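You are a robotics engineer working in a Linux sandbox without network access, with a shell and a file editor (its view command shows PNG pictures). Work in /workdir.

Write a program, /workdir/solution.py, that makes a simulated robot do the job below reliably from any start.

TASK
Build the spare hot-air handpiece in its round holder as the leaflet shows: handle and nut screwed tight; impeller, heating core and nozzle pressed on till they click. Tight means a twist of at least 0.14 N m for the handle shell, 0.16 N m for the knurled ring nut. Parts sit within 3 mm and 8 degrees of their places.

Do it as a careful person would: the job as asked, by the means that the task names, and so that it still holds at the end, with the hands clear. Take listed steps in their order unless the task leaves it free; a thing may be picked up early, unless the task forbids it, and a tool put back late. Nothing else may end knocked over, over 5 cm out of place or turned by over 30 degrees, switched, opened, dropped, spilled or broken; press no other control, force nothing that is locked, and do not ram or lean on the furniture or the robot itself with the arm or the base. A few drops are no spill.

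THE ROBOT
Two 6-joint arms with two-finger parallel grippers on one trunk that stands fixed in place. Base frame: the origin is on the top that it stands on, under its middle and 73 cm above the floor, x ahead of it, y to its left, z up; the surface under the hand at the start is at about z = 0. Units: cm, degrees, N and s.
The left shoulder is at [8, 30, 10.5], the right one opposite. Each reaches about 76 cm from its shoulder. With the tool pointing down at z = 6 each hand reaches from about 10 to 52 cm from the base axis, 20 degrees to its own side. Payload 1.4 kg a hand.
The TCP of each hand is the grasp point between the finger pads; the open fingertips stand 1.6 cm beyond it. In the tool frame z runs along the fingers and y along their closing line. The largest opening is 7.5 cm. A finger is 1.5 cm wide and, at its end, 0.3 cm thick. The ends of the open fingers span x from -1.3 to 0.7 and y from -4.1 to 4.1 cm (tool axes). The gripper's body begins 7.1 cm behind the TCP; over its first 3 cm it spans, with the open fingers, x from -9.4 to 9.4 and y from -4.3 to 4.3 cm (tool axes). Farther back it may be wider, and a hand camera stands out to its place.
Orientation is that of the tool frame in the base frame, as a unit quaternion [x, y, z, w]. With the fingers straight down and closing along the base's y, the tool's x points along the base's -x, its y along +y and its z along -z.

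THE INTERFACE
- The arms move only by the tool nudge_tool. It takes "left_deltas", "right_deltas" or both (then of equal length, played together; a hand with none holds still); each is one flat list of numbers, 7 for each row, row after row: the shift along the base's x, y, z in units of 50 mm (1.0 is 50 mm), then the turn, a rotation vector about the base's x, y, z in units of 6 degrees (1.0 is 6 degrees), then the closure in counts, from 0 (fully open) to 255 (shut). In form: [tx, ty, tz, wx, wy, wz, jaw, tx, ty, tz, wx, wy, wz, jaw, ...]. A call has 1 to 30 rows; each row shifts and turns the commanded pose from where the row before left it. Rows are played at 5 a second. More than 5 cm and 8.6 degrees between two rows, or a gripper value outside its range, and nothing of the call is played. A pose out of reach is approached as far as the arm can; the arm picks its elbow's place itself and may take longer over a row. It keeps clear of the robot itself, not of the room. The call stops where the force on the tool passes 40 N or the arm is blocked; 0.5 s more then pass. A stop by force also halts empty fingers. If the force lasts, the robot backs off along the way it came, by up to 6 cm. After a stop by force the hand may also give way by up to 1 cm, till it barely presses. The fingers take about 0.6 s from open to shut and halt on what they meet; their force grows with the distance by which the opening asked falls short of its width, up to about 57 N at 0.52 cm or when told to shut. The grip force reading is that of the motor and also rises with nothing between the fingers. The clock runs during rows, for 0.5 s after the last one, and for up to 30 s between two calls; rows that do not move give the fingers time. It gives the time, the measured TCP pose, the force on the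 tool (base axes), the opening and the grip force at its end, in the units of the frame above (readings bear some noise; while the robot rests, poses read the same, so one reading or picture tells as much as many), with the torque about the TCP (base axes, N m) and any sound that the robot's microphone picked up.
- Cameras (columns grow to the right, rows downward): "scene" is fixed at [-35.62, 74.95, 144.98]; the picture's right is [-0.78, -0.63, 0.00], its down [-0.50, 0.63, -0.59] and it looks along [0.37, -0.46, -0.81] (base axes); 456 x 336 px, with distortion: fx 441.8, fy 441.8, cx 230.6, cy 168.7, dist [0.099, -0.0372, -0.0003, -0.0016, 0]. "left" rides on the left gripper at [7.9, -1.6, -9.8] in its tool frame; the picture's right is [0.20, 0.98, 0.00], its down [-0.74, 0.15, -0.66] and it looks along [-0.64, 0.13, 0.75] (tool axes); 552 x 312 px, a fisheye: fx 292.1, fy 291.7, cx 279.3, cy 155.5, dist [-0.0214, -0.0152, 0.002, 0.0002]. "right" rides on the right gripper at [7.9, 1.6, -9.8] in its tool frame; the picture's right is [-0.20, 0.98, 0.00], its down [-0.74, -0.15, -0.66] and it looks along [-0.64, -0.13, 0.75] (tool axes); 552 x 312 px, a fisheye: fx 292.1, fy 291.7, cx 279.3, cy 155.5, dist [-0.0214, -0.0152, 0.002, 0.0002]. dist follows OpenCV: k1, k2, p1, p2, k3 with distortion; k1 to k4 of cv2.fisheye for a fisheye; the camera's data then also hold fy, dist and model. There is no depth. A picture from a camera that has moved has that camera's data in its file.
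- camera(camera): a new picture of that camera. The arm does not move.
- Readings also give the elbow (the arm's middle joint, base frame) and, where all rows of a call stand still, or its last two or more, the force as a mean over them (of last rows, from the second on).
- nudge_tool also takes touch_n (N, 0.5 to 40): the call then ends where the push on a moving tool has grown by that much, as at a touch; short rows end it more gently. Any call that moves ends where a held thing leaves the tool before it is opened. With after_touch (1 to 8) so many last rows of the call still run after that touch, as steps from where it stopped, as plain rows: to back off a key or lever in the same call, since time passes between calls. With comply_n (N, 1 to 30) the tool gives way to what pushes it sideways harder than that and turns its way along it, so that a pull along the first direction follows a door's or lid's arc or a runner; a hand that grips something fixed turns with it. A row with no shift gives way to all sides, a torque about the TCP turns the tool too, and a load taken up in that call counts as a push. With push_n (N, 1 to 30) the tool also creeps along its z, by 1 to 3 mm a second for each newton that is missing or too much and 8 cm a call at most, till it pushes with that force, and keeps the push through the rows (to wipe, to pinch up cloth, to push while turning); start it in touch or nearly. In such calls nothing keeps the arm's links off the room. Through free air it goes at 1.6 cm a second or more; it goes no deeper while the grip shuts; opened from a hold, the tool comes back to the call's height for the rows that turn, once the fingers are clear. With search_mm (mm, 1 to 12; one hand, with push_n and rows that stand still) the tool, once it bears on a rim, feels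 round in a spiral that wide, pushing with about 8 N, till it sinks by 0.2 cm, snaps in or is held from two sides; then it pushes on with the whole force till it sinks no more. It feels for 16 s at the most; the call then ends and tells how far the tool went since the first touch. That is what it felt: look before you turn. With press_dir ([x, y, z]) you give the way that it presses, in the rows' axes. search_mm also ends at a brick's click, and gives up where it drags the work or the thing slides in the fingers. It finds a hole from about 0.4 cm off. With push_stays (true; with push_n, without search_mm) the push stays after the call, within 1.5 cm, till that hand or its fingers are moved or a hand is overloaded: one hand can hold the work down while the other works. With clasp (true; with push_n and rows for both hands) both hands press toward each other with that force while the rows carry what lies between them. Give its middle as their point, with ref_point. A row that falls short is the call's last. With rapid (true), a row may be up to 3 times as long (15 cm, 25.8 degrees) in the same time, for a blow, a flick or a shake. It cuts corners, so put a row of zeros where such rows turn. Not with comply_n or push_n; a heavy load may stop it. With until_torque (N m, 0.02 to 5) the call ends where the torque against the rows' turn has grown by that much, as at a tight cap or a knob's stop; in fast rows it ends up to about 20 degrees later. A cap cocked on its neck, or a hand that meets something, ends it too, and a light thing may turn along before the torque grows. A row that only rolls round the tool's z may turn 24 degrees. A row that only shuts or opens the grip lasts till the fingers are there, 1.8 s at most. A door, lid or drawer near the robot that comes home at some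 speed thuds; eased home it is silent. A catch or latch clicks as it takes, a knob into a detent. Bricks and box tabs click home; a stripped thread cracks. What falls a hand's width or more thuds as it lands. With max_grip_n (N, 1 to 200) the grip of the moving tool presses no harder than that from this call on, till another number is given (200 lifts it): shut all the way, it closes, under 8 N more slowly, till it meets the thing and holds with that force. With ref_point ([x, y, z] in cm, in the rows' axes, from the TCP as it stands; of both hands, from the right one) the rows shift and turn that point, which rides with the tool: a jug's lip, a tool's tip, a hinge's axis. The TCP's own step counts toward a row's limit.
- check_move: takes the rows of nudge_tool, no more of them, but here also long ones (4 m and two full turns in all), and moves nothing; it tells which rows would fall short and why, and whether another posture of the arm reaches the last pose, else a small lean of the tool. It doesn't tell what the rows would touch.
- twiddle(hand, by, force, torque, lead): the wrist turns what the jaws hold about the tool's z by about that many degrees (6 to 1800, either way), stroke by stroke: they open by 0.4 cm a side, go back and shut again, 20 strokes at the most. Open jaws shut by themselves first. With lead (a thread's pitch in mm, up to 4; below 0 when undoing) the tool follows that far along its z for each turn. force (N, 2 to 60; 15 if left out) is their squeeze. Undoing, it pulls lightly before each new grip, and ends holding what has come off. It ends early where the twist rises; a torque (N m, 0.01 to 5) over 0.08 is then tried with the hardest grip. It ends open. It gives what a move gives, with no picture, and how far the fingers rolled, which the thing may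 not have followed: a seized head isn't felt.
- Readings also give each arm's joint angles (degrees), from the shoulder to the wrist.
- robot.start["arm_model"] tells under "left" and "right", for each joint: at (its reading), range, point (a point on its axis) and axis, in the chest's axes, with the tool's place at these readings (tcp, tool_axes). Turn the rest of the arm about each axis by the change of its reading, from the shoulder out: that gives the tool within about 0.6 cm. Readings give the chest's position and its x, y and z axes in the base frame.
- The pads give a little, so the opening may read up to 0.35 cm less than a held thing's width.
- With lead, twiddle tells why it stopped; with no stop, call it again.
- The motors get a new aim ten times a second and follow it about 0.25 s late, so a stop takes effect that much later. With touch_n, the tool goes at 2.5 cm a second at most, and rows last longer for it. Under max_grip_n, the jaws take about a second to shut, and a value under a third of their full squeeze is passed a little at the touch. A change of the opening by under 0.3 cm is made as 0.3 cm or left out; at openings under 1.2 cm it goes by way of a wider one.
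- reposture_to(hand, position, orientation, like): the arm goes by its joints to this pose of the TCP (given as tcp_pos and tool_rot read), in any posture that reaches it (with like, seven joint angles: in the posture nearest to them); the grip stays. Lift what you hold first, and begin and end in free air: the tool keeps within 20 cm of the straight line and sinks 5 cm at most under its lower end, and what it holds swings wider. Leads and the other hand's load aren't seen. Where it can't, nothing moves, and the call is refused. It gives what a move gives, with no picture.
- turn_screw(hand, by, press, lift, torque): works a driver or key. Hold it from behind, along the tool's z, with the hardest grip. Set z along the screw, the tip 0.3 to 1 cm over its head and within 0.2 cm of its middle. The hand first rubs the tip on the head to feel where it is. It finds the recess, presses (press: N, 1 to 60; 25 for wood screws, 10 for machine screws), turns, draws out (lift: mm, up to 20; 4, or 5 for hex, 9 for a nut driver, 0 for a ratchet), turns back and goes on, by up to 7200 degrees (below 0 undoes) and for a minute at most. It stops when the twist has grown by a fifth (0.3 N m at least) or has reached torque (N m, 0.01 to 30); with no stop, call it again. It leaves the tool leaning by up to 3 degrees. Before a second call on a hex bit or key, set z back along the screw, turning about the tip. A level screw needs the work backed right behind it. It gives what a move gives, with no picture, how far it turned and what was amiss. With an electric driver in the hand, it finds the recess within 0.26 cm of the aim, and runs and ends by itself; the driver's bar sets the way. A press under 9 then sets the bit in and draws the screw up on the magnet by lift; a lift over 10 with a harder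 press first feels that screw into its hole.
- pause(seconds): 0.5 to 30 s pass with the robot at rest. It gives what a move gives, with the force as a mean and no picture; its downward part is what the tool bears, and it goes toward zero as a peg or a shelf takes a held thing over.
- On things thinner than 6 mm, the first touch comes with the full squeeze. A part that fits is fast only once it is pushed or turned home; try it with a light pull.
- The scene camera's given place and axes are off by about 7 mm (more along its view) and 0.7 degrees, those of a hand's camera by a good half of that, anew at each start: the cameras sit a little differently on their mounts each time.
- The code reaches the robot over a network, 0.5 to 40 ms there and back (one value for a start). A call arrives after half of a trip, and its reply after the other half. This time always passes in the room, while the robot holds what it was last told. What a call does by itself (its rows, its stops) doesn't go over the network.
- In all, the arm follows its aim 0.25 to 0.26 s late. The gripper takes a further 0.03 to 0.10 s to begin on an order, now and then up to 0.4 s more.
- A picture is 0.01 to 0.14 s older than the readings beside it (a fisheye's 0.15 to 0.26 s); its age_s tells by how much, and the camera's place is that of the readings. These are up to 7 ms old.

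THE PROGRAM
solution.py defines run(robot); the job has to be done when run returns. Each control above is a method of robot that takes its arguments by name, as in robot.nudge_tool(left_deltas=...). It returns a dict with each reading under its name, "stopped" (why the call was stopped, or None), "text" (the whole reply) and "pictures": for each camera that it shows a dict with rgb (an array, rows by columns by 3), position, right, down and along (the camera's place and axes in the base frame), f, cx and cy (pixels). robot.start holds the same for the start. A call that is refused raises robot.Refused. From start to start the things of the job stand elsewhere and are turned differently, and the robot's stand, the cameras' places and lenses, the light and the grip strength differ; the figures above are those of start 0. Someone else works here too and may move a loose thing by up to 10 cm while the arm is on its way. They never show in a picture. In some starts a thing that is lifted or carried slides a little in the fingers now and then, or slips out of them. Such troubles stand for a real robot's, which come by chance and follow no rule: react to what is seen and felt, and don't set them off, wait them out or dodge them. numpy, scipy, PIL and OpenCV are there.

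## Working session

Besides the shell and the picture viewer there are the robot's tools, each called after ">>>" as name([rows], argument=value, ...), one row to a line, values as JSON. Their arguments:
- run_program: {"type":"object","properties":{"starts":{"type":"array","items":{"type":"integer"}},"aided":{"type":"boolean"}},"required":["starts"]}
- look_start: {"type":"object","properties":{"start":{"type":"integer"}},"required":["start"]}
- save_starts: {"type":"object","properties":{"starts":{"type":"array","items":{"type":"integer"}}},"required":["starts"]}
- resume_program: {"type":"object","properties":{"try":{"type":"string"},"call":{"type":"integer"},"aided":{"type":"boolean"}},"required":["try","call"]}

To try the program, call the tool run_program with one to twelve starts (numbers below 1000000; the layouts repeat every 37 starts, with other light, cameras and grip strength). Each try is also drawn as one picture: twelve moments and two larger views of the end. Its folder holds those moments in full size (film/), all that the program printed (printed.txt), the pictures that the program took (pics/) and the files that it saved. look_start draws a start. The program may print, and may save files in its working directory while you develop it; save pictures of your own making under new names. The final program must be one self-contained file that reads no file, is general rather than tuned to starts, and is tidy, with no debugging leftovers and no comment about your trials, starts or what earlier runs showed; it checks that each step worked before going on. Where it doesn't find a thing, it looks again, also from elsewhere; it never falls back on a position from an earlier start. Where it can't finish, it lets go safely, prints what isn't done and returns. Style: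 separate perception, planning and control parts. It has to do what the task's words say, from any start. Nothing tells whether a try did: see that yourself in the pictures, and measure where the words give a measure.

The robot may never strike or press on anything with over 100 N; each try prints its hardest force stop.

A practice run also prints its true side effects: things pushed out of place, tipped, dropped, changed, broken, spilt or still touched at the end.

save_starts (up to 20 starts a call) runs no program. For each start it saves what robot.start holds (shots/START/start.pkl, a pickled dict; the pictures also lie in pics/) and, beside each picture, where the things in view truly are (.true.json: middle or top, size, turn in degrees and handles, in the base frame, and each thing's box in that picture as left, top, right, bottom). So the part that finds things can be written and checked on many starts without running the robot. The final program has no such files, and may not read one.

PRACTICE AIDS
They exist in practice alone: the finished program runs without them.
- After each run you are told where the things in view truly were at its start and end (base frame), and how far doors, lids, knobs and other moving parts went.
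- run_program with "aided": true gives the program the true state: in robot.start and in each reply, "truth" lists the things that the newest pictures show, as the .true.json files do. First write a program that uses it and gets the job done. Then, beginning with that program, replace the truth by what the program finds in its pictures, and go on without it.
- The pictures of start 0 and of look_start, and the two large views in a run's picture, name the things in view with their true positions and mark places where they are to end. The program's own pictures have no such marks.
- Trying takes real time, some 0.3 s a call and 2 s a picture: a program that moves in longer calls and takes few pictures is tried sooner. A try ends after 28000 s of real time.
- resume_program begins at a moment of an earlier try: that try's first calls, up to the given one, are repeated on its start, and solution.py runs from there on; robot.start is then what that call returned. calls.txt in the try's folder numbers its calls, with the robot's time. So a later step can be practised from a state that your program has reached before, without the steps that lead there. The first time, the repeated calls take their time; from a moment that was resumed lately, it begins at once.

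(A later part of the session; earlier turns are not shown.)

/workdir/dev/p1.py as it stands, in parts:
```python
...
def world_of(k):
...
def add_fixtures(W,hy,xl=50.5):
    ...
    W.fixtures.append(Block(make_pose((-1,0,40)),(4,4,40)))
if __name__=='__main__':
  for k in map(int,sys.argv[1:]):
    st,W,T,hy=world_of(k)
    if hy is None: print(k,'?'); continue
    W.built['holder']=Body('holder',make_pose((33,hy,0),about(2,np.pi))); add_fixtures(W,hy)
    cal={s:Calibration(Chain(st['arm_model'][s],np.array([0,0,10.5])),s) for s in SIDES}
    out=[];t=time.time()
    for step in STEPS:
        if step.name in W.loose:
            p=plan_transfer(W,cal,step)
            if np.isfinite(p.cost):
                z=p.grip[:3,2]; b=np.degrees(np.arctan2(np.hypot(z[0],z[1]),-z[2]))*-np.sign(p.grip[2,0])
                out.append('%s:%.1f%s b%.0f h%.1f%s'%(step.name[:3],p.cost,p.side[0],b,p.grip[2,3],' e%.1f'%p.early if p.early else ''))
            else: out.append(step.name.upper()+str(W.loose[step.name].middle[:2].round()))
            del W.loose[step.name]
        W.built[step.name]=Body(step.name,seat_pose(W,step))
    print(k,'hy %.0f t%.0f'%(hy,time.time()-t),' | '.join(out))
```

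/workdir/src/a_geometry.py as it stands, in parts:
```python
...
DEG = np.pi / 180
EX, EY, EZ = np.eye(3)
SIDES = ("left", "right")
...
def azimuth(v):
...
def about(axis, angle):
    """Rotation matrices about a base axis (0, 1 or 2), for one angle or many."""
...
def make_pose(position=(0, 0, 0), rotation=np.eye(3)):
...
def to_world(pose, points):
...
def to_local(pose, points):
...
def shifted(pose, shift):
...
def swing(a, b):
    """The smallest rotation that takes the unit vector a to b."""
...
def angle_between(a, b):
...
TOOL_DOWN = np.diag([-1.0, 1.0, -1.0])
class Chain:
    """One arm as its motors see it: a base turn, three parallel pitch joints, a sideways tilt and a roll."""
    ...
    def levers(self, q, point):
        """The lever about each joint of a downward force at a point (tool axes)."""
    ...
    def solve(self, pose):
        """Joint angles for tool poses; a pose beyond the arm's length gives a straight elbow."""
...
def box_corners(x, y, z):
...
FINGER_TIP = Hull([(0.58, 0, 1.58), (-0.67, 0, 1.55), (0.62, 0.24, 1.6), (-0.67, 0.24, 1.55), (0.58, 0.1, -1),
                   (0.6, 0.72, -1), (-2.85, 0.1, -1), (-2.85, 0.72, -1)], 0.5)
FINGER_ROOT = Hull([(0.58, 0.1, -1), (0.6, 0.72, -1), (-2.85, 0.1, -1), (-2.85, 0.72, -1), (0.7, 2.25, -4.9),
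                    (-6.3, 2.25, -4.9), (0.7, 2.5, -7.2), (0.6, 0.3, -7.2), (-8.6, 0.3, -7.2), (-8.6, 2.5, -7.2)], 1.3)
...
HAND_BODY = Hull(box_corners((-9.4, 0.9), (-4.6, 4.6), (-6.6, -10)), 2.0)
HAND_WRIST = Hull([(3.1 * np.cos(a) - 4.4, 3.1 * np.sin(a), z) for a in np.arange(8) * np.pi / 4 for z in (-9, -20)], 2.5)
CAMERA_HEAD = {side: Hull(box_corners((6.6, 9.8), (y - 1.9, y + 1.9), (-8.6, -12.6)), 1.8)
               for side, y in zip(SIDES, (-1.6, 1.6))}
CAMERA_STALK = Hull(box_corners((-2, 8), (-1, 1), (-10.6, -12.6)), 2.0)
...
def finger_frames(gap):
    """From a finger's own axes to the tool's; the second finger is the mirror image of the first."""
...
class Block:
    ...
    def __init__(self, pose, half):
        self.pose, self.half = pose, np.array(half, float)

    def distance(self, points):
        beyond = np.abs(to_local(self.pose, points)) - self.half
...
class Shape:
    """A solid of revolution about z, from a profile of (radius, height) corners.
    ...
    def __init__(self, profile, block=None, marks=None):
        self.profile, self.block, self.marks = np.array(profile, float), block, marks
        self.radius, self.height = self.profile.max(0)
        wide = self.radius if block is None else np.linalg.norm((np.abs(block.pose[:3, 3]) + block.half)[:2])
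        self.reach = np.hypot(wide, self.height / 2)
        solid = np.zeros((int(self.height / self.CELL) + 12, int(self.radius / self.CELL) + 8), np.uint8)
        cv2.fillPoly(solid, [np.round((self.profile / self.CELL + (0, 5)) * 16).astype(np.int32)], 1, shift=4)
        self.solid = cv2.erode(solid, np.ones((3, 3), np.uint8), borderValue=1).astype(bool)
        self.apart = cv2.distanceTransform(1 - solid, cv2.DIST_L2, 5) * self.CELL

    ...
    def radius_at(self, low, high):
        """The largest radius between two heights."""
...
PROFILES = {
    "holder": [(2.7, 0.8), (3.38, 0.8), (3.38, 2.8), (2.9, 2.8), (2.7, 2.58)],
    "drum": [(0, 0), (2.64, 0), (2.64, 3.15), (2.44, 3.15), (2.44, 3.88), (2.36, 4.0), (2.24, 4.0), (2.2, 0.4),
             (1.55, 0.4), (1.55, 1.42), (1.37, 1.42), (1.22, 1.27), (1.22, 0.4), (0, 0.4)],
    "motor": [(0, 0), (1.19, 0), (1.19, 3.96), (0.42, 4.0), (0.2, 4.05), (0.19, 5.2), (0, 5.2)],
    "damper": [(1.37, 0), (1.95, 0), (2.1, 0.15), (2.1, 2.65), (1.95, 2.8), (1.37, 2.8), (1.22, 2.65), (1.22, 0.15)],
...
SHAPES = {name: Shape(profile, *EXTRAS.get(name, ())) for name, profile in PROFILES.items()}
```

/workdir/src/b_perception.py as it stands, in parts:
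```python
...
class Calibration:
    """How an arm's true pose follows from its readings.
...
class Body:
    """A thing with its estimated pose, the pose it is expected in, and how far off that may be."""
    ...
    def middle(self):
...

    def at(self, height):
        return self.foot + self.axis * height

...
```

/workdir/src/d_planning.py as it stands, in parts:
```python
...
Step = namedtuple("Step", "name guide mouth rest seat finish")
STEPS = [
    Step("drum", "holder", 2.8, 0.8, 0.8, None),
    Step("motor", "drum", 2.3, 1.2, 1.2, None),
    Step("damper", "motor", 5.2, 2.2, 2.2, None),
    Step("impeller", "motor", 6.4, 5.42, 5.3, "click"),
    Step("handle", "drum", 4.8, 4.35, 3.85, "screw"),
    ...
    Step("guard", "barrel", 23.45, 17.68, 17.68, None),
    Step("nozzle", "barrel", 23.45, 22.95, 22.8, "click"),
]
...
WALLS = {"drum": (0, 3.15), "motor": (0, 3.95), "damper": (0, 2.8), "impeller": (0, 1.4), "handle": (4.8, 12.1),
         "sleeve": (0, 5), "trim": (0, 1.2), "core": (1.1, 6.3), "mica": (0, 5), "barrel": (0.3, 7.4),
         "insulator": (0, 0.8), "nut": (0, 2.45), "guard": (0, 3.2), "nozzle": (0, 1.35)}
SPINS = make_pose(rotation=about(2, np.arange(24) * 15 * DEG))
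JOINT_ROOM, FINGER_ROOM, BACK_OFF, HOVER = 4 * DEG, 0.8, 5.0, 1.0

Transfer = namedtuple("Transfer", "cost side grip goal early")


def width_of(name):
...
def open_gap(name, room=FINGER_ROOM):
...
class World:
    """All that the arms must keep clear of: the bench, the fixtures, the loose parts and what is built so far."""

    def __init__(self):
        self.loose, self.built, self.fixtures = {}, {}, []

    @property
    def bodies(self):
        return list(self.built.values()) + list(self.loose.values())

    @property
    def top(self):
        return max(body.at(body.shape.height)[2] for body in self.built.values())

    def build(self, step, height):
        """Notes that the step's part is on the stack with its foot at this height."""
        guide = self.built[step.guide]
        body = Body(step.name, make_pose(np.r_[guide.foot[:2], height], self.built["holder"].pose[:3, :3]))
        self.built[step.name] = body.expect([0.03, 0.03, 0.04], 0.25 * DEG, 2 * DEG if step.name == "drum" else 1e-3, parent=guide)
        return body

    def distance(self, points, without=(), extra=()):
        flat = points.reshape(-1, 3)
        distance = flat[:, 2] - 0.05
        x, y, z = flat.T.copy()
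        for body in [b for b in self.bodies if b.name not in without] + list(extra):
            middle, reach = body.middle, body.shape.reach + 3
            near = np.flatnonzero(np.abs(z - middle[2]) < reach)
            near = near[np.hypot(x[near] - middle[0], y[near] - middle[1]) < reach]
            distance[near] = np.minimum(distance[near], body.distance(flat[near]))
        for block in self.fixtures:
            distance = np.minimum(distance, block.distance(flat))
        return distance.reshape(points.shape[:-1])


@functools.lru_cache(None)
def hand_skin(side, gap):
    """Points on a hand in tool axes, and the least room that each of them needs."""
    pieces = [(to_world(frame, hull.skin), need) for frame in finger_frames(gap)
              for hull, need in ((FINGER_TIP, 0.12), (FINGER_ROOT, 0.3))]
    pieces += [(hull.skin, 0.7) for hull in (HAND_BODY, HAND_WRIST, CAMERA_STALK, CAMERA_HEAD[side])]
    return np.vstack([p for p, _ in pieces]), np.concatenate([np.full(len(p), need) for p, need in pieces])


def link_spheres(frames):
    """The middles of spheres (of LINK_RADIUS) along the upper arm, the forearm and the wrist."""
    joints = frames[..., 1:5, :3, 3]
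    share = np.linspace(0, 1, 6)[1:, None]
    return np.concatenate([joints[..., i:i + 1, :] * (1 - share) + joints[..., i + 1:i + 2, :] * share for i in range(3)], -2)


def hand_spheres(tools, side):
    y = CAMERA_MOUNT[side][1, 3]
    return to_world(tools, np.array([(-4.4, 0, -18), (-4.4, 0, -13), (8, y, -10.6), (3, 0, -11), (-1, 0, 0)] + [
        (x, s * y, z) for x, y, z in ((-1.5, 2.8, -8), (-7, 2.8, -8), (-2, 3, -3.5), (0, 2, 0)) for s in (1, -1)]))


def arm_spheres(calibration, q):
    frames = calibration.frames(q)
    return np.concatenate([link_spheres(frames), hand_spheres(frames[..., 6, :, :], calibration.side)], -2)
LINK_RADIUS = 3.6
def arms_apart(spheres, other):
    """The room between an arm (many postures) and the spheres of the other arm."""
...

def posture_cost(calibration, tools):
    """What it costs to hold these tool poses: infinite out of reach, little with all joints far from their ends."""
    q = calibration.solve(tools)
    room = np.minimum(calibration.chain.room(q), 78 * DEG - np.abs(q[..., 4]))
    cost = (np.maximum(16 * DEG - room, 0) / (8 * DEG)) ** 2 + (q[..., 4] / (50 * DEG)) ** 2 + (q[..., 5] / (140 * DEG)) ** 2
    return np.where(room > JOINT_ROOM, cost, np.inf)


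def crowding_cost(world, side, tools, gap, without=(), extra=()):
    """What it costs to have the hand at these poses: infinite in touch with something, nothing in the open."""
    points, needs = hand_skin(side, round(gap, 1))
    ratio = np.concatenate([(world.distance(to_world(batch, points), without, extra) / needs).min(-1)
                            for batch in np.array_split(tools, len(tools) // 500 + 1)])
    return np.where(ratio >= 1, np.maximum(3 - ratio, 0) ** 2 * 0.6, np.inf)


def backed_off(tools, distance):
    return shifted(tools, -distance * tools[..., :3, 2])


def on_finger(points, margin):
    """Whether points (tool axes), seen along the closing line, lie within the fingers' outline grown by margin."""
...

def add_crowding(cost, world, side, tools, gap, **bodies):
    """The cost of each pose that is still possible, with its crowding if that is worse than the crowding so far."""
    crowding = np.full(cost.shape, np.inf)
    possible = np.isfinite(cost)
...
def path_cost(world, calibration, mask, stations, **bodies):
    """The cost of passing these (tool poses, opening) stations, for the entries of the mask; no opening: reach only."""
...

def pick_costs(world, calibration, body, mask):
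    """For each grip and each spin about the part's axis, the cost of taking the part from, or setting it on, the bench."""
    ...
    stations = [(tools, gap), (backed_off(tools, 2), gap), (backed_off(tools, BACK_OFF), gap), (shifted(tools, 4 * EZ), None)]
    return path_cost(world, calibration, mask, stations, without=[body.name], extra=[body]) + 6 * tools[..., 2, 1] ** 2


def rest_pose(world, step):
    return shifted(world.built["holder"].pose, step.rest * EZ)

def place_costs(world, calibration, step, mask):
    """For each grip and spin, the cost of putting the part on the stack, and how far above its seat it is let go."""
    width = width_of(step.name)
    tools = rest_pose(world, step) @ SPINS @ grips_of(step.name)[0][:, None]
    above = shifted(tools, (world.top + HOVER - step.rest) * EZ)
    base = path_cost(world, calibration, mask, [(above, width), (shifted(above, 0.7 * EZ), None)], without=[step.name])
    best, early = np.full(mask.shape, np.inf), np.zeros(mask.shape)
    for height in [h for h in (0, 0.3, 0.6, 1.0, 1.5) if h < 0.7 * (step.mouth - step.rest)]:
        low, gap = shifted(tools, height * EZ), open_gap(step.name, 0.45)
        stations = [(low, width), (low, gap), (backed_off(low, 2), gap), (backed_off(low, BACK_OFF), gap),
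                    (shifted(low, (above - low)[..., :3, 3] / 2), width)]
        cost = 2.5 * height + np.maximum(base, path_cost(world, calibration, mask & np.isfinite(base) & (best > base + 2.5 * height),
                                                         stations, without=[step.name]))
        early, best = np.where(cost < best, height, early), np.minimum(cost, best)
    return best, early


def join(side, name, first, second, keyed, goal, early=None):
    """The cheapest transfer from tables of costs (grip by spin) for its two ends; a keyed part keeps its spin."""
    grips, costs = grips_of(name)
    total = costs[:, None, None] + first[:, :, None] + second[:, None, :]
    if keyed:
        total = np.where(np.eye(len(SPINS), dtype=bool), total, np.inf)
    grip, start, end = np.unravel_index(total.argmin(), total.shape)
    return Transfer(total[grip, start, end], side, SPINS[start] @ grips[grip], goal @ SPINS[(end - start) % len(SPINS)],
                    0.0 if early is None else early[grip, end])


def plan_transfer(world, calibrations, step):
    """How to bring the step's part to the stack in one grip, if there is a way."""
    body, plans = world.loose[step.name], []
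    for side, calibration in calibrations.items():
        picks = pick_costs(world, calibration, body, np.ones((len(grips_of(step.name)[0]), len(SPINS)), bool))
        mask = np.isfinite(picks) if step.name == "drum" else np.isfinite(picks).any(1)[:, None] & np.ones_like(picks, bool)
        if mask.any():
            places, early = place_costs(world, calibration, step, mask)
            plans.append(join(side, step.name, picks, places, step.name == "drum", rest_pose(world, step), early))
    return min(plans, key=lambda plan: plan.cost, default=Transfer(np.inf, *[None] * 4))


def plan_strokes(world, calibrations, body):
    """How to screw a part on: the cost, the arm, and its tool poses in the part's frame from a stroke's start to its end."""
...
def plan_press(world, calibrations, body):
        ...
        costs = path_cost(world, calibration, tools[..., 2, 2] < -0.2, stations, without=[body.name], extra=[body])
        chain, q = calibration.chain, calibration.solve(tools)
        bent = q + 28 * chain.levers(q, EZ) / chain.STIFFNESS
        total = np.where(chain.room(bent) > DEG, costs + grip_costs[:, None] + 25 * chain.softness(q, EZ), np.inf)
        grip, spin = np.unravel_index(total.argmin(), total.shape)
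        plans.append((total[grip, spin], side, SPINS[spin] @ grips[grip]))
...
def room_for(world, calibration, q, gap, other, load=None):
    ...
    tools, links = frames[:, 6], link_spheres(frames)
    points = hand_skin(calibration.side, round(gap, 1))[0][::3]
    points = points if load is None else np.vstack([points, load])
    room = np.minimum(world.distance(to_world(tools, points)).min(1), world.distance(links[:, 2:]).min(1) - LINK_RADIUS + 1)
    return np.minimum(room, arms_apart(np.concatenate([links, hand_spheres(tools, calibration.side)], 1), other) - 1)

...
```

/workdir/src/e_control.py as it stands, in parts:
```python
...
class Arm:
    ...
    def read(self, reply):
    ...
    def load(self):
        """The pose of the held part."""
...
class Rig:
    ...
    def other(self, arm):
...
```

View /workdir/view/a.png

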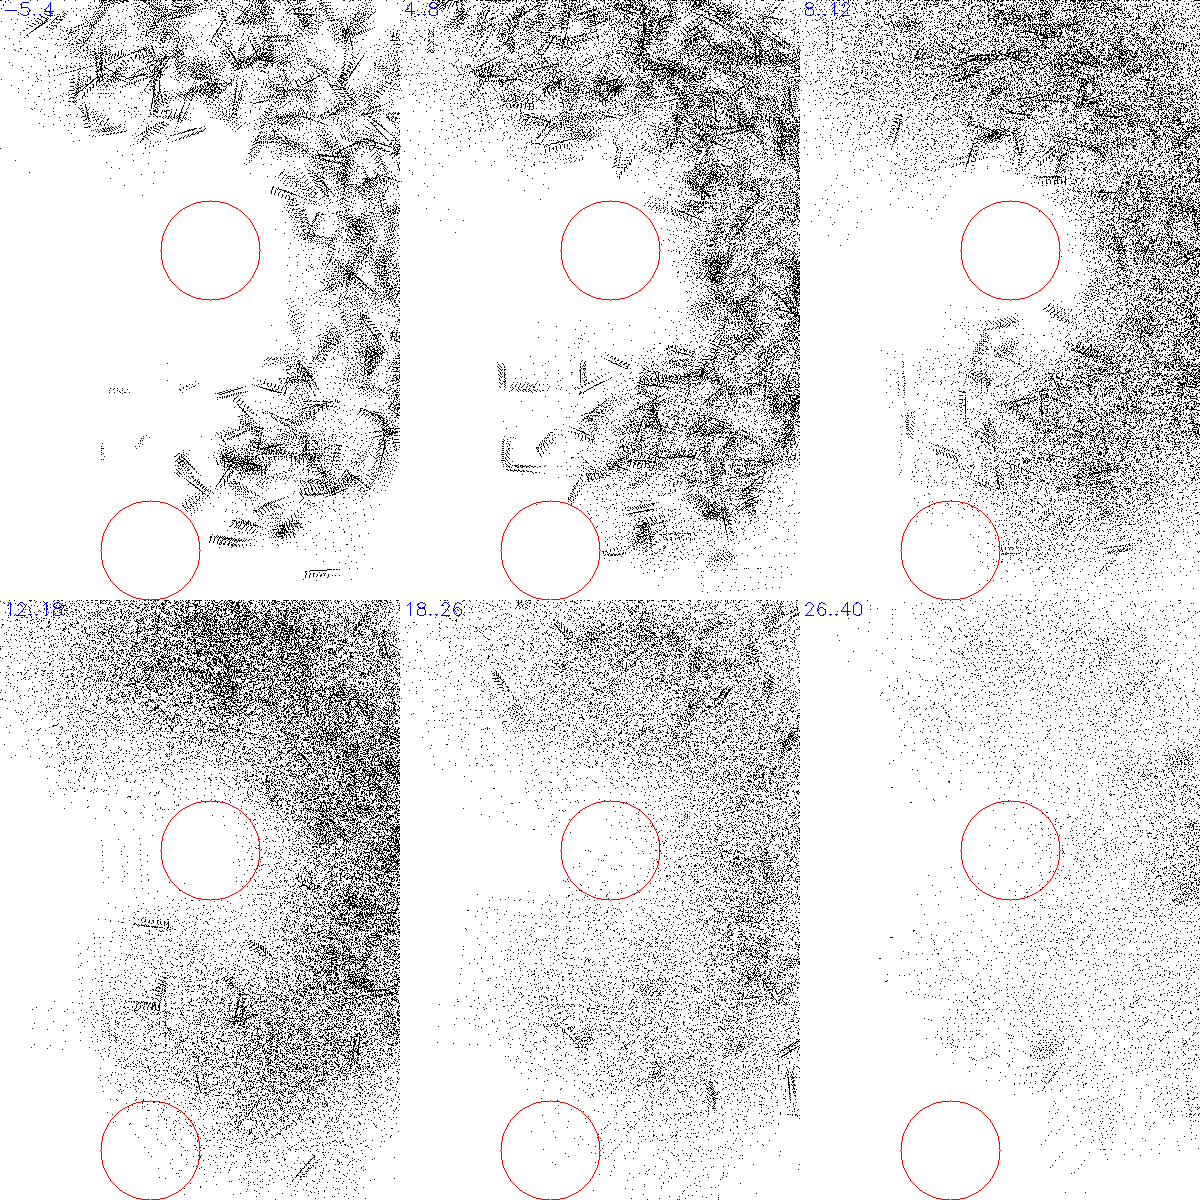

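```bash
cd /workdir; cat > dev/sc3.py <<'EOF'
exec(open('/workdir/dev/lib.py').read())
D,F=pickle.load(open('/tmp/sc.pkl','rb')); bad=np.array([d[2] for d in D])==1
S=np.array([to_world(fr[6],hand_skin(s,7.5)[0][::3])*(1,1 if s=='left' else -1,1) for s,fr,b,q in D]) if 0 else None
H=np.array([hand_spheres(fr[6],s)*(1,1 if s=='left' else -1,1) for s,fr,b,q in D])
keep=H[:,:,0].min(1)>1
print(keep.sum(),bad[keep].sum())
H=H[keep];bad=bad[keep];F=F[keep]
sh=np.array([fr[1,:3,3]*(1,1 if s=='left' else -1,1) for s,fr,b,q in D])[keep]
res=[]
for cx in (4,5,6,7):
  for top in (4,7,10,13):
    d=np.hypot(np.hypot(H[...,0]-cx,H[...,1]-30),np.maximum(H[...,2]-top,0)).min(1)
    for r in np.arange(7,13,.25):
      for u in (0,6,7,8):
        p=(d<r)|(F[:,3]<u); res.append((5*(~p&bad).sum()+(p&~bad).sum(),cx,top,r,u,(~p&bad).sum(),(p&~bad).sum()))
print(np.array(sorted(res)[:8],float))
d=np.hypot(np.hypot(H[...,0]-6,H[...,1]-30),np.maximum(H[...,2]-10,0)); 
for i in np.flatnonzero(bad&(d.min(1)>9.3)): print(d[i].argmin(),d[i].min().round(1),H[i,d[i].argmin()],F[i,:4])
EOF
python3 dev/sc3.py
```

```text
674 207
[[79.    5.    4.   12.75  6.    8.   39.  ]
 [80.    4.    7.   12.75  0.    7.   45.  ]
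 [80.    4.    7.   12.75  6.    7.   45.  ]
 [80.    4.    7.   12.75  7.    7.   45.  ]
 [81.    5.    4.   12.25  7.   10.   31.  ]
 [82.    5.    4.   12.5   7.    9.   37.  ]
 [82.    5.    4.   12.75  7.    8.   42.  ]
 [83.    4.    7.   12.5   0.    9.   38.  ]]
5 9.8 [ 9.67 20.95 10.54] [ 4.64  6.48 10.62  7.77]
8 9.4 [ 3.57 20.92  7.87] [ 4.81  6.53 12.54  7.88]
11 12.9 [ 4.11 42.78  2.61] [ 7.58  9.32 40.03 11.41]
10 10.5 [ 7.26 19.55  9.34] [ 5.21  7.16 11.15  8.62]
5 12.5 [ 6.69 42.5   7.62] [ 8.2   9.86 36.58 11.05]
2 12.1 [ 9.65 41.5   5.46] [ 8.33  8.81 39.58 11.27]
8 14.3 [ 3.52 15.88  7.78] [ 9.32 10.8   7.4  12.63]
5 11.1 [ 9.88 40.42 10.77] [ 6.58  7.89 38.17  9.5 ]
11 10.7 [10.39 39.71  5.98] [ 5.92  7.81 36.43  9.77]
8 10.0 [15.09 25.98 10.91] [ 4.27  6.13 25.87  7.97]
12 9.8 [ 8.2  39.51  4.16] [ 6.44  7.37 37.14  8.62]
5 10.8 [10.23 20.87 13.93] [ 4.62  6.48 15.78  8.77]
11 9.8 [ 5.39 39.8   1.9 ] [ 6.74  7.36 37.78 10.8 ]
7 13.9 [ 8.45 16.28  6.43] [ 9.22 10.11  8.13 12.63]
2 12.8 [ 4.68 17.32  4.3 ] [10.29  9.64  7.11 12.67]
10 9.9 [14.08 35.66 10.79] [ 4.15  6.08 30.05  7.99]
7 9.6 [ 5.83 20.76 12.74] [ 3.88  5.87 13.01  7.62]
11 11.0 [12.5  21.18  5.47] [ 6.2   8.17 17.29  9.1 ]
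2 20.1 [15.38 12.26  8.29] [15.34 17.27  2.58 18.35]
9 10.4 [13.77 36.86  6.61] [ 4.72  6.71 32.96  8.5 ]
12 11.0 [ 8.25 40.75  6.69] [ 6.04  7.95 33.8   9.46]
2 18.7 [12.28 12.93 14.25] [13.31 15.9   0.9  16.08]
12 10.4 [ 5.52 40.36  1.63] [ 6.03  7.66 38.29 10.15]
2 10.6 [ 3.89 40.38  6.73] [ 6.94  8.21 37.61  9.73]
6 9.4 [14.56 32.06 13.28] [ 3.82  5.72 29.53  7.36]
2 11.2 [13.66 25.35 16.67] [ 5.94  7.87 12.2   8.94]
```

```bash
cd /workdir; python3 - <<'EOF'
import re
s=open('src/d_planning.py').read()
a=s.index('def posture_cost('); b=s.index('def crowding_cost(')
s=s[:a]+'''def body_room(calibration, tools):
    """How much nearer the hand could come to its own shoulder, or to the trunk, before the robot holds it back."""
    spheres = hand_spheres(tools, calibration.side)
    x, y, z = np.moveaxis(spheres - calibration.chain.base, -1, 0)
    return np.minimum(np.sqrt(x * x + y * y + np.maximum(z - 8, 0) ** 2) - 11.8, spheres[..., 0] - 2).min(-1)


def posture_cost(calibration, tools):
    """What it costs to hold these tool poses: infinite out of reach, little with all joints far from their ends."""
    q = calibration.solve(tools)
    room, near = np.minimum(calibration.chain.room(q), 78 * DEG - np.abs(q[..., 4])), body_room(calibration, tools)
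    cost = (np.maximum(16 * DEG - room, 0) / (8 * DEG)) ** 2 + (q[..., 4] / (50 * DEG)) ** 2 + (q[..., 5] / (140 * DEG)) ** 2
    return np.where((room > JOINT_ROOM) & (near > 0), cost + np.maximum(2 - near, 0), np.inf)


def press_cost(calibration, tools):
    """What it costs to press straight down in these poses: infinite where the wrist would give way too far."""
    chain, q = calibration.chain, calibration.solve(tools)
    softness, bent = chain.softness(q, EZ), q + 28 * chain.levers(q, EZ) / chain.STIFFNESS
    return np.where((chain.room(bent) > DEG) & (softness < SOFTEST_PRESS), 25 * softness, np.inf)


'''+s[b:]
a=s.index('@functools.lru_cache(None)\ndef grips_of'); b=s.index('def add_crowding(')
s=s[:a]+'''@functools.lru_cache(None)
def grips_of(name):
    """Tool poses in the part's frame that pinch its wall, and their costs: less for a longer line of contact."""
    shape, (low, high) = Shape(PROFILES[name]), WALLS[name]
    wall = np.arange(low + 0.025, high, 0.05)[:, None] * EZ
    wider = [(x * np.sqrt(r * r - width_of(name) ** 2 / 4), 0, h) for h in np.arange(0, shape.height, 0.1)
             for r in [shape.radius_at(h - 0.05, h + 0.05)] if r > width_of(name) / 2 + 0.15 for x in (-1, 0, 1)]
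    heights = np.arange(high - 0.6, max(low - 1.0, -0.1), -0.4 if high - low < 3.5 else -0.8)
    pitches = np.r_[0:70:10, 70, 80, 90, 105, 120, 140]
    hand, needs = hand_skin("left", round(open_gap(name), 1))
    grips, costs = [], []
    for pitch, height, depth in itertools.product(np.unique([pitches, -pitches]), heights, (1.25, 0.5)):
        grip = make_pose(rotation=about(1, -pitch * DEG) @ TOOL_DOWN) @ make_pose(-depth * EZ)
        grip = shifted(grip, (height - to_world(grip, FINGER_TIP.corners[:2])[:, 2].min()) * EZ)
        lines = [to_local(grip, wall + error * EX) for error in (-0.15, 0.15)]
        contact = 0.05 * min((on_finger(line, 0) & (line[:, 2] > -1)).sum() for line in lines)
        clear = not (wider and on_finger(to_local(grip, np.array(wider)), 0.3).any())
        if contact >= 0.3 and clear and (shape.distance(to_world(grip, hand)) > 1.3 * needs).all():
            grips.append(grip)
            costs.append(3 * max(1.5 - contact, 0) ** 2 + 0.3 * abs(pitch) / 90)
    return np.array(grips), np.array(costs)


'''+s[b:]
a=s.index('def pick_costs('); b=s.index('def rest_pose(')
s=s[:a]+'''def bench_costs(world, calibration, name, tools, mask=True):
    """The cost of taking a part from the bench, or setting it down, at each of these tool poses."""
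    gap = open_gap(name)
    mask = mask & (tools[..., 2, 2] < -0.5) & (np.abs(tools[..., 2, 1]) < 0.3)
    stations = [(tools, gap), (backed_off(tools, 2), gap), (backed_off(tools, BACK_OFF), gap), (shifted(tools, 4 * EZ), None)]
    return path_cost(world, calibration, mask, stations, without=[name]) + 6 * tools[..., 2, 1] ** 2


'''+s[b:]
a=s.index('def place_costs('); b=s.index('def plan_strokes(')
s=s[:a]+'''def place_costs(world, calibration, step, mask):
    """For each grip and spin, the cost of putting the part on the stack, and how far above its rest it is let go."""
    width = width_of(step.name)
    tools = rest_pose(world, step) @ SPINS @ grips_of(step.name)[0][:, None]
    pressing = np.zeros(tools.shape[:2])
    if step.finish == "click":
        pressing = np.minimum(press_cost(calibration, tools), REGRIP_COST if step.mouth - step.rest > 0.5 else np.inf)
    above = shifted(tools, (world.top + HOVER - step.rest) * EZ)
    base = path_cost(world, calibration, mask & np.isfinite(pressing), [(above, width), (shifted(above, 0.7 * EZ), None)],
                     without=[step.name])
    best, early = np.full(base.shape, np.inf), np.zeros(base.shape)
    for height in [h for h in (0, 0.3, 0.6, 1.0, 1.5) if h < 0.7 * (step.mouth - step.rest)]:
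        low, gap = shifted(tools, height * EZ), open_gap(step.name, 0.45)
        stations = [(low, width), (low, gap), (backed_off(low, 2), gap), (backed_off(low, BACK_OFF), gap),
                    (shifted(low, (above - low)[..., :3, 3] / 2), width)]
        cost = 2.5 * height + np.maximum(base, path_cost(world, calibration, best > base + 2.5 * height, stations,
                                                         without=[step.name]))
        early, best = np.where(cost < best, height, early), np.minimum(cost, best)
    return best + pressing, early


def free_spots(world, name, count=4):
    """Places on the bench near the holder where there is room to set a part down."""
    holder = world.built["holder"].foot
    grid = holder + box_corners(np.arange(-19, 12, 2), np.arange(-26, 27, 2), [0])
    room = [np.hypot(*(grid - body.middle)[:, :2].T) - body.shape.reach for body in world.bodies if body.name != name]
    room = np.min(room + [block.distance(grid + h * EZ) - 1 for block in world.fixtures for h in (2, 10)], 0)
    worth = np.minimum(room, 9) - 0.12 * np.linalg.norm(grid - holder * (0.9, 0.5, 0), axis=1)
    worth[room < SHAPES[name].reach + 1] = -np.inf
    spots = []
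    while len(spots) < count and np.isfinite(worth.max()):
        spots.append(grid[worth.argmax()])
        worth[np.linalg.norm(grid - spots[-1], axis=1) < 10] = -np.inf
    return spots


class Relay:
    """A part set down on a free spot, standing or lying, so that it can be taken again with another grip or hand."""

    def __init__(self, world, calibrations, name, spot, lying):
        grips, self.lying = grips_of(name)[0], lying
        settled = [resting(name, lying_tilt(name)) @ SPINS[roll] for roll in (0, 12)] if lying else [np.eye(4)]
        leaning = [resting(name, lean * DEG) for lean in (10, -10, 20, -20, 30, -30)] if name == "nozzle" and not lying else []
        self.poses, self.costs = {}, {}
        for move, choices in (("take", settled), ("put", settled + leaning)):
            steepness = np.minimum(-(np.array(choices) @ grips[:, None])[..., 2, 2], 0.75)
            self.poses[move] = make_pose(spot) @ SPINS @ np.array(choices)[steepness.argmax(1), None]
            self.costs[move] = self.costs["take"] if move == "put" and not leaning else {
                side: bench_costs(world, calibration, name, self.poses[move] @ grips[:, None])
                for side, calibration in calibrations.items()}

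    def by_heading(self, move, side):
        """Costs by grip, by the grip's spin on the part, and by the part's heading on the spot."""
        index = np.arange(len(SPINS))
        return self.costs[move][side][:, (index[:, None] * (not self.lying) + index) % len(SPINS)]

    def onward(self, ahead):
        """From what lies ahead of each grip and spin once the part is taken again, the same for setting it down here."""
        taken = np.min([(self.by_heading("take", side) + costs[..., None]).min((0, 1)) for side, costs in ahead.items()], 0)
        return {side: self.by_heading("put", side) + taken + RELAY_COST for side in ahead}


def plan_transfer(world, calibrations, step, generator=None):
    """The next move for the step's part: to the stack, or to a relay on the bench that opens a way there.

    With a generator the costs are shaken, so that a move that went wrong is not simply tried again.
    """
    name, body = step.name, world.loose[step.name]
    grips, grip_costs = grips_of(name)
    shake = 0 if generator is None else generator.uniform(0, 3, (len(grips), len(SPINS)))
    clear = np.abs(SPINS[:, 1, 0]) < (0.72 if name == "drum" else 2)
    picks = {side: bench_costs(world, calibration, name, body.pose @ SPINS @ grips[:, None], clear) + shake
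             for side, calibration in calibrations.items()}
    ahead, plans = {}, []

    def add_plan(side, costs, goals, early=None):
        total = (picks[side] + grip_costs[:, None])[..., None] + costs
        grip, spin, end = np.unravel_index(total.argmin(), total.shape)
        plans.append(Transfer(total[grip, spin, end], side, SPINS[spin] @ grips[grip], goals(grip, spin, end),
                              None if early is None else early[grip, end]))

    for side, calibration in calibrations.items():
        places, early = place_costs(world, calibration, step, clear)
        fits = np.where(np.eye(len(SPINS)) + (name != "drum"), places[:, None], np.inf)
        add_plan(side, fits, lambda grip, spin, end: rest_pose(world, step) @ SPINS[end - spin], early)
        ahead[side] = fits.min(2) + grip_costs[:, None]
    relays = []
    for lying in (False, True):
        if min(plans).cost > (1 + lying) * RELAY_COST + 4:
            relays += [Relay(world, calibrations, name, spot, lying) for spot in free_spots(world, name)]
            for relay, onward in [(relay, relay.onward(ahead)) for relay in relays]:
                for side, costs in onward.items():
                    add_plan(side, costs, lambda grip, spin, end: relay.poses["put"][grip, (end + spin * (not relay.lying))
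                                                                                     % len(SPINS)] @ SPINS[-spin])
                    ahead[side] = np.minimum(ahead[side], costs.min(2) + grip_costs[:, None])
    return min(plans)


'''+s[b:]
s=s.replace('''        chain, q = calibration.chain, calibration.solve(tools)
        bent = q + 28 * chain.levers(q, EZ) / chain.STIFFNESS
        total = np.where(chain.room(bent) > DEG, costs + grip_costs[:, None] + 25 * chain.softness(q, EZ), np.inf)
''','''        total = costs + grip_costs[:, None] + press_cost(calibration, tools)
''')
s=s.replace('''Transfer = namedtuple("Transfer", "cost side grip goal early")
''','''SOFTEST_PRESS, REGRIP_COST, RELAY_COST = 0.4, 9, 8


class Transfer(namedtuple("Transfer", "cost side grip goal early")):
    """An arm, its grip, and the pose to bring the part to; early is None for a relay, else how high it is let go."""

    def __lt__(self, other):
        return self.cost < other.cost
''')
s=s.replace('''    return np.minimum(room, arms_apart(''','''    room = np.minimum(room, body_room(calibration, tools) + 2.5)
    return np.minimum(room, arms_apart(''')
s=s.replace('''Step("nozzle", "barrel", 23.45, 22.95, 22.8, "click")''','''Step("nozzle", "barrel", 23.45, 23.2, 22.8, "click")''')
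open('src/d_planning.py','w').write(s)
s=open('src/a_geometry.py').read()
s+='''

def resting(name, tilt):
    """The pose of a part that touches the bench at this tilt (0 is upright), with its middle over the origin."""
    shape, rotation = SHAPES[name], about(1, tilt)
    lowest = (shape.profile @ (-abs(np.sin(tilt)), np.cos(tilt))).min()
    return make_pose(-rotation[:, 2] * (shape.height / 2, 0, 0) - lowest * EZ, rotation)


def lying_tilt(name):
    """The tilt at which a part lies on its side: that of the longest flank of its hull."""
    profile = SHAPES[name].profile
    corners = profile[ConvexHull(profile).vertices]
    flanks = np.roll(corners, -1, 0) - corners
    return azimuth(flanks[flanks[:, 1].argmax()])
'''
open('src/a_geometry.py','w').write(s)
s=open('dev/p1.py').read()
s=s[:s.index("if __name__")]+'''if __name__=='__main__':
  for k in map(int,sys.argv[1:]):
    st,W,T,hy=world_of(k)
    if hy is None: print(k,'?'); continue
    W.built['holder']=Body('holder',make_pose((33,hy,0),about(2,np.pi))); add_fixtures(W,hy)
    cal={s:Calibration(Chain(st['arm_model'][s],np.array([0,0,10.5])),s) for s in SIDES}
    out=[];t=time.time()
    for step in STEPS:
        if step.name in W.loose:
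          o=step.name[:3]
          for n in range(4):
            p=plan_transfer(W,cal,step)
            if np.isfinite(p.cost):
                z=p.grip[:3,2]; b=np.degrees(np.arctan2(np.hypot(z[0],z[1]),-z[2]))*-np.sign(p.grip[2,0])
                o+=' %.0f%s%+.0f%s'%(p.cost,p.side[0],b,'e%.1f'%p.early if p.early else '')
                if p.early is not None: break
                ti=angle_between(p.goal[:3,2],EZ)/DEG; o+='>%.0f'%ti
                W.loose[step.name].pose=p.goal if ti>45 else make_pose(p.goal[:3,3]*(1,1,0),swing(p.goal[:3,2],EZ)@p.goal[:3,:3])
            else: o+=' NONE'+str(W.loose[step.name].middle[:2].round()); break
          out.append(o); del W.loose[step.name]
        W.build(step,step.rest)
        if step.finish:
            c=(plan_press if step.finish=='click' else plan_strokes)(W,cal,W.built[step.name]); out.append('[%.0f%s]'%(c[0],' n%d'%len(c[2]) if step.finish=='screw' else ''))
        W.build(step,step.seat)
    print(k,'hy %.0f t%.0f'%(hy,time.time()-t),'|'.join(out),flush=True)
'''
open('dev/p1.py','w').write(s)
EOF
python3 -c "
exec(open('dev/lib.py').read())
print({n:(len(grips_of(n)[0]),round(lying_tilt(n)/DEG)) for n in WALLS})"; (python3 dev/p1.py 0 1 2 3 > /tmp/o1 2>&1 & python3 dev/p1.py 4 5 6 7 > /tmp/o2 2>&1; wait); cat /tmp/o1 /tmp/o2
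```

```text
{'drum': (340, 90), 'motor': (240, 90), 'damper': (290, 90), 'impeller': (140, 90), 'handle': (361, 98), 'sleeve': (290, 90), 'trim': (90, 90), 'core': (247, 93), 'mica': (290, 90), 'barrel': (351, 93), 'insulator': (40, 90), 'nut': (240, 90), 'guard': (340, 90), 'nozzle': (140, 116)}
Still running in the background as job /tmp/bash_jobs.1000/dd76138e923b (pid 3546).
```

```bash
cat /tmp/o1 /tmp/o2; top -bn1 | head -12
```

```text
0 hy -6 t277 dru 2r+20e0.3|mot 3r+10e0.6|dam 5l+20e1.5|imp 10l+20|[6]|han 4r-60|[3 n9]|sle 1r+40|tri 4l+30|cor 10r+90|[9]|mic 4r+30|bar 0l+60|ins NONE[ 26. -14.]|nut 0r+40|[4 n8]|gua 1r+40|noz NONE[ 17. -19.]|[10]
1 hy 4 t261 dru 2l+10e0.3|mot 3l+10e0.6|dam 5l+10e1.5|imp 8l+20|[6]|han 1r+90|[3 n9]|sle 1l+40|tri 4l+20|cor 10l+80|[10]|mic 1l+50|bar 0l+60|ins 11r-40|nut 0l+40|[4 n8]|gua 1l+40|noz NONE[ 21. -18.]|[11]
4 hy 34 t315 dru 2l-0e0.3|mot 3l+10e0.6|dam 5l-0e1.5|imp 5l+10|[4]|han 0l+20|[3 n9]|sle 1l+40|tri 6l-30|cor 14l+80|[7]|mic 9r+30>0 1l+50|bar 1l+50|ins NONE[12.  4.]|nut 1l+40|[4 n8]|gua 2l+30|noz 33r-105>116 25r-70>30 13l+40|[10]
top - 01:12:27 up  2:09,  0 users,  load average: 3.91, 3.32, 1.82
Tasks: 84 total, 3 running, 81 sleep, 0 d-sleep, 0 stopped, 0 zombie
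%Cpu(s): 97.7 us,  2.3 sy,  0.0 ni,  0.0 id,  0.0 wa,  0.0 hi,  0.0 si,  0.0 st 
MiB Mem :   3984.7 total,   3558.7 free,    475.2 used,    149.3 buff/cache     
MiB Swap:      0.0 total,      0.0 free,      0.0 used.   3509.6 avail Mem 

  PID USER      PR  NI    VIRT    RES    SHR S  %CPU  %MEM     TIME+ COMMAND
 3554 agent     20   0  525404 152472  55660 R 120.6   3.7   9:43.57 python3.13
 3553 agent     20   0  532684 161936  55668 R  86.9   4.0   9:42.46 python3.13
    1 root      10 -10   65832  13532   9916 S   0.0   0.3   0:23.15 process_a+
    2 root      20   0       0      0      0 S   0.0   0.0   0:00.00 kthreadd
    3 root      20   0       0      0      0 S   0.0   0.0   0:00.00 pool_work+
```

```bash
kill -- -$(cat /tmp/bash_jobs.1000/dd76138e923b/pid); cd /workdir; python3 - <<'EOF'
s=open('src/d_planning.py').read()
a=s.index('    def distance(self, points, without'); b=s.index('def link_spheres(')
s=s[:a]+'''    def distance(self, points, without=(), horizon=3.0):
        """How far points are from the nearest thing; beyond the horizon, things are not looked for."""
        flat = points.reshape(-1, 3)
        columns, distance = flat.T.copy(), np.minimum(flat[:, 2] - 0.05, horizon)
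        low, high = columns.min(1) - horizon, columns.max(1) + horizon
        for thing in [body for body in self.bodies if body.name not in without] + self.fixtures:
            first, last = thing.bounds
            if (first < high).all() and (last > low).all():
                near = np.flatnonzero((columns[1] > first[1] - horizon) & (columns[1] < last[1] + horizon))
                for i in (0, 2):
                    near = near[np.abs(columns[i, near] - (first[i] + last[i]) / 2) < (last[i] - first[i]) / 2 + horizon]
                distance[near] = np.minimum(distance[near], thing.distance(flat[near]))
        return distance.reshape(points.shape[:-1])


class Skin:
    """Points on a hand, in tool axes, in patches; each patch needs a least room."""

    def __init__(self, side, gap):
        pieces = [(to_world(frame, hull.skin), need) for frame in finger_frames(gap)
                  for hull, need in ((FINGER_TIP, 0.12), (FINGER_ROOT, 0.3))]
        pieces += [(hull.skin, 0.7) for hull in (HAND_BODY, HAND_WRIST, CAMERA_STALK, CAMERA_HEAD[side])]
        patches = []
        while pieces:
            points, need = pieces.pop()
            if len(points) > 16:
                pieces += [(half, need) for half in np.array_split(points[points[:, np.ptp(points, axis=0).argmax()].argsort()], 2)]
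            else:
                spans = np.linalg.norm(points[:, None] - points, axis=2).max(1)
                patches.append((np.resize(points, (16, 3)), need, points[spans.argmin()], spans.min()))
        self.points, self.needs, self.middles, self.radii = (np.array(column) for column in zip(*patches))

    def room(self, world, tools, least, enough, without=()):
        """The room at each patch for many tool poses: exact between least and enough, if no other patch has less."""
        apart = world.distance(to_world(tools, self.middles), without, (self.radii + enough).max())
        unsure = (apart - self.radii < enough) & (apart >= least).all(1, keepdims=True)
        pose, patch = np.nonzero(unsure)
        if len(pose):
            apart[unsure] = world.distance(to_world(tools[pose], self.points[patch]), without, np.max(enough)).min(1)
        return np.minimum(apart, enough)


@functools.lru_cache(None)
def hand_skin(side, gap):
    return Skin(side, gap)


'''+s[b:]
a=s.index('def crowding_cost('); b=s.index('def backed_off(')
s=s[:a]+'''def crowding_cost(world, side, tools, gap, without):
    """What it costs to have the hand at these poses: infinite in touch with something, nothing in the open."""
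    skin = hand_skin(side, round(gap, 1))
    ratio = (skin.room(world, tools, skin.needs, 3 * skin.needs, without) / skin.needs).min(1)
    return np.where(ratio >= 1, 0.6 * (3 - ratio) ** 2, np.inf)


'''+s[b:]
s=s.replace('''    hand, needs = hand_skin("left", round(open_gap(name), 1))
''','''    hand = hand_skin("left", round(open_gap(name), 1))
''').replace("(shape.distance(to_world(grip, hand)) > 1.3 * needs).all()","(shape.distance(to_world(grip, hand.points)).T > 1.3 * hand.needs).all()")
a=s.index('def add_crowding('); b=s.index('def bench_costs(')
s=s[:a]+'''def path_cost(world, calibration, mask, stations, without=()):
    """The cost of passing these (tool poses, opening) stations, for the entries of the mask; no opening: reach only."""
    posture, crowding = np.where(mask, 0.0, np.inf), np.zeros(mask.shape)
    for tools, gap in stations:
        left = np.isfinite(posture + crowding)
        posture[left] = np.maximum(posture[left], posture_cost(calibration, tools[left]))
        left = np.isfinite(posture + crowding)
        if gap is not None and left.any():
            crowding[left] = np.maximum(crowding[left], crowding_cost(world, calibration.side, tools[left], gap, without))
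    return posture + crowding


'''+s[b:]
s=s.replace(", stations, without=[body.name], extra=[body])",", stations, [body.name])")
s=s.replace('''    points = hand_skin(calibration.side, round(gap, 1))[0][::3]
    points = points if load is None else np.vstack([points, load])
    room = np.minimum(world.distance(to_world(tools, points)).min(1), world.distance(links[:, 2:]).min(1) - LINK_RADIUS + 1)
''','''    room = hand_skin(calibration.side, round(gap, 1)).room(world, tools, 0, 3.5).min(1)
    room = np.minimum(room, world.distance(links[:, 2:], horizon=7).min(1) - LINK_RADIUS + 1)
    if load is not None:
        room = np.minimum(room, world.distance(to_world(tools, load), horizon=3.5).min(1))
''')
s=s.replace('''    for side, calibration in calibrations.items():
        places, early = place_costs(world, calibration, step, clear)
        fits = np.where(np.eye(len(SPINS)) + (name != "drum"), places[:, None], np.inf)
        add_plan(side, fits, lambda grip, spin, end: rest_pose(world, step) @ SPINS[end - spin], early)
        ahead[side] = fits.min(2) + grip_costs[:, None]
    relays = []
    for lying in (False, True):
        if min(plans).cost > (1 + lying) * RELAY_COST + 4:
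''','''    def add_direct_plan(side, useful):
        places, early = place_costs(world, calibrations[side], step, useful[:, None] & clear)
        fits = np.where(np.eye(len(SPINS)) + (name != "drum"), places[:, None], np.inf)
        add_plan(side, fits, lambda grip, spin, end: rest_pose(world, step) @ SPINS[end - spin], early)
        ahead[side] = np.minimum(ahead.get(side, np.inf), fits.min(2) + grip_costs[:, None])

    for side in calibrations:
        add_direct_plan(side, np.isfinite(picks[side]).any(1))
    relays = []
    for lying in (False, True):
        if min(plans).cost > (1 + lying) * RELAY_COST + 7:
            for side in () if lying else calibrations:
                add_direct_plan(side, np.isinf(picks[side]).all(1))
''')
s=s.replace("(0, 0.3, 0.6, 1.0, 1.5) if","(0, 0.3, 0.6, 1.0, 1.5, 2.5, 3.5) if")
open('src/d_planning.py','w').write(s)
s=open('src/a_geometry.py').read()
s=s.replace('''        self.pose, self.half = pose, np.array(half, float)
''','''        self.pose, self.half = pose, np.array(half, float)
        self.bounds = pose[:3, 3] + np.outer((-1, 1), np.abs(pose[:3, :3]) @ self.half)
''')
s=s.replace('''        wide = self.radius if block is None else np.linalg.norm((np.abs(block.pose[:3, 3]) + block.half)[:2])
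        self.reach = np.hypot(wide, self.height / 2)
''','''        self.span = self.radius if block is None else np.linalg.norm(np.abs(block.bounds[:, :2]).max(0))
        self.reach = np.hypot(self.span, self.height / 2)
''')
open('src/a_geometry.py','w').write(s)
s=open('src/b_perception.py').read()
s=s.replace('''    def at(self, height):
''','''    @property
    def bounds(self):
        extent = self.shape.span * np.sqrt(np.maximum(1 - self.axis ** 2, 0)) + self.shape.height / 2 * np.abs(self.axis)
        return self.middle - extent, self.middle + extent

    def at(self, height):
''')
open('src/b_perception.py','w').write(s)
EOF
export OMP_NUM_THREADS=1 OPENBLAS_NUM_THREADS=1; timeout 500 python3 -m cProfile -s tottime dev/p1.py 1 | head -24 | cut -c1-330
```

```text
1 hy 4 t7 dru 2l+10e0.3|mot 3l+10e0.6|dam 5l+10e1.5|imp 8l+20|[6]|han 1r+90|[3 n9]|sle 1l+40|tri 4l+20|cor 10l+80|[9]|mic 1l+50|bar 0l+60|ins 11r-40|nut 0l+40|[4 n8]|gua 1l+40|noz NONE[ 21. -18.]|[11]
         2570394 function calls (2554123 primitive calls) in 8.118 seconds

   Ordered by: internal time

   ncalls  tottime  percall  cumtime  percall filename:lineno(function)
   110686    0.897    0.000    0.897    0.000 {method 'reduce' of 'numpy.ufunc' objects}
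      950    0.836    0.001    2.892    0.003 d_planning.py:72(distance)
     2068    0.625    0.000    1.445    0.001 a_geometry.py:132(frames)
    10929    0.595    0.000    1.680    0.000 a_geometry.py:266(distance)
    29172    0.398    0.000    0.572    0.000 a_geometry.py:61(make_pose)
    11506    0.372    0.000    0.391    0.000 a_geometry.py:73(to_world)
     2068    0.322    0.000    0.322    0.000 a_geometry.py:145(axes_of)
    17332    0.298    0.000    0.322    0.000 a_geometry.py:50(about)
    14019    0.253    0.000    0.265    0.000 shape_base.py:380(stack)
    18276    0.216    0.000    0.216    0.000 a_geometry.py:77(to_local)
     1020    0.167    0.000    0.245    0.000 a_geometry.py:159(solve)
    12969    0.152    0.000    0.152    0.000 _methods.py:98(_clip)
    23299    0.149    0.000    0.542    0.000 _linalg.py:2623(norm)
     2068    0.123    0.000    2.270    0.001 a_geometry.py:149(levers)
    13300    0.111    0.000    0.188    0.000 b_perception.py:76(bounds)
    10437    0.106    0.000    0.106    0.000 {method 'nonzero' of 'numpy.ndarray' objects}
    49272    0.092    0.000    0.092    0.000 {built-in method numpy.zeros}
    95/92    0.088    0.001    0.091    0.001 {built-in method _imp.create_dynamic}
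```

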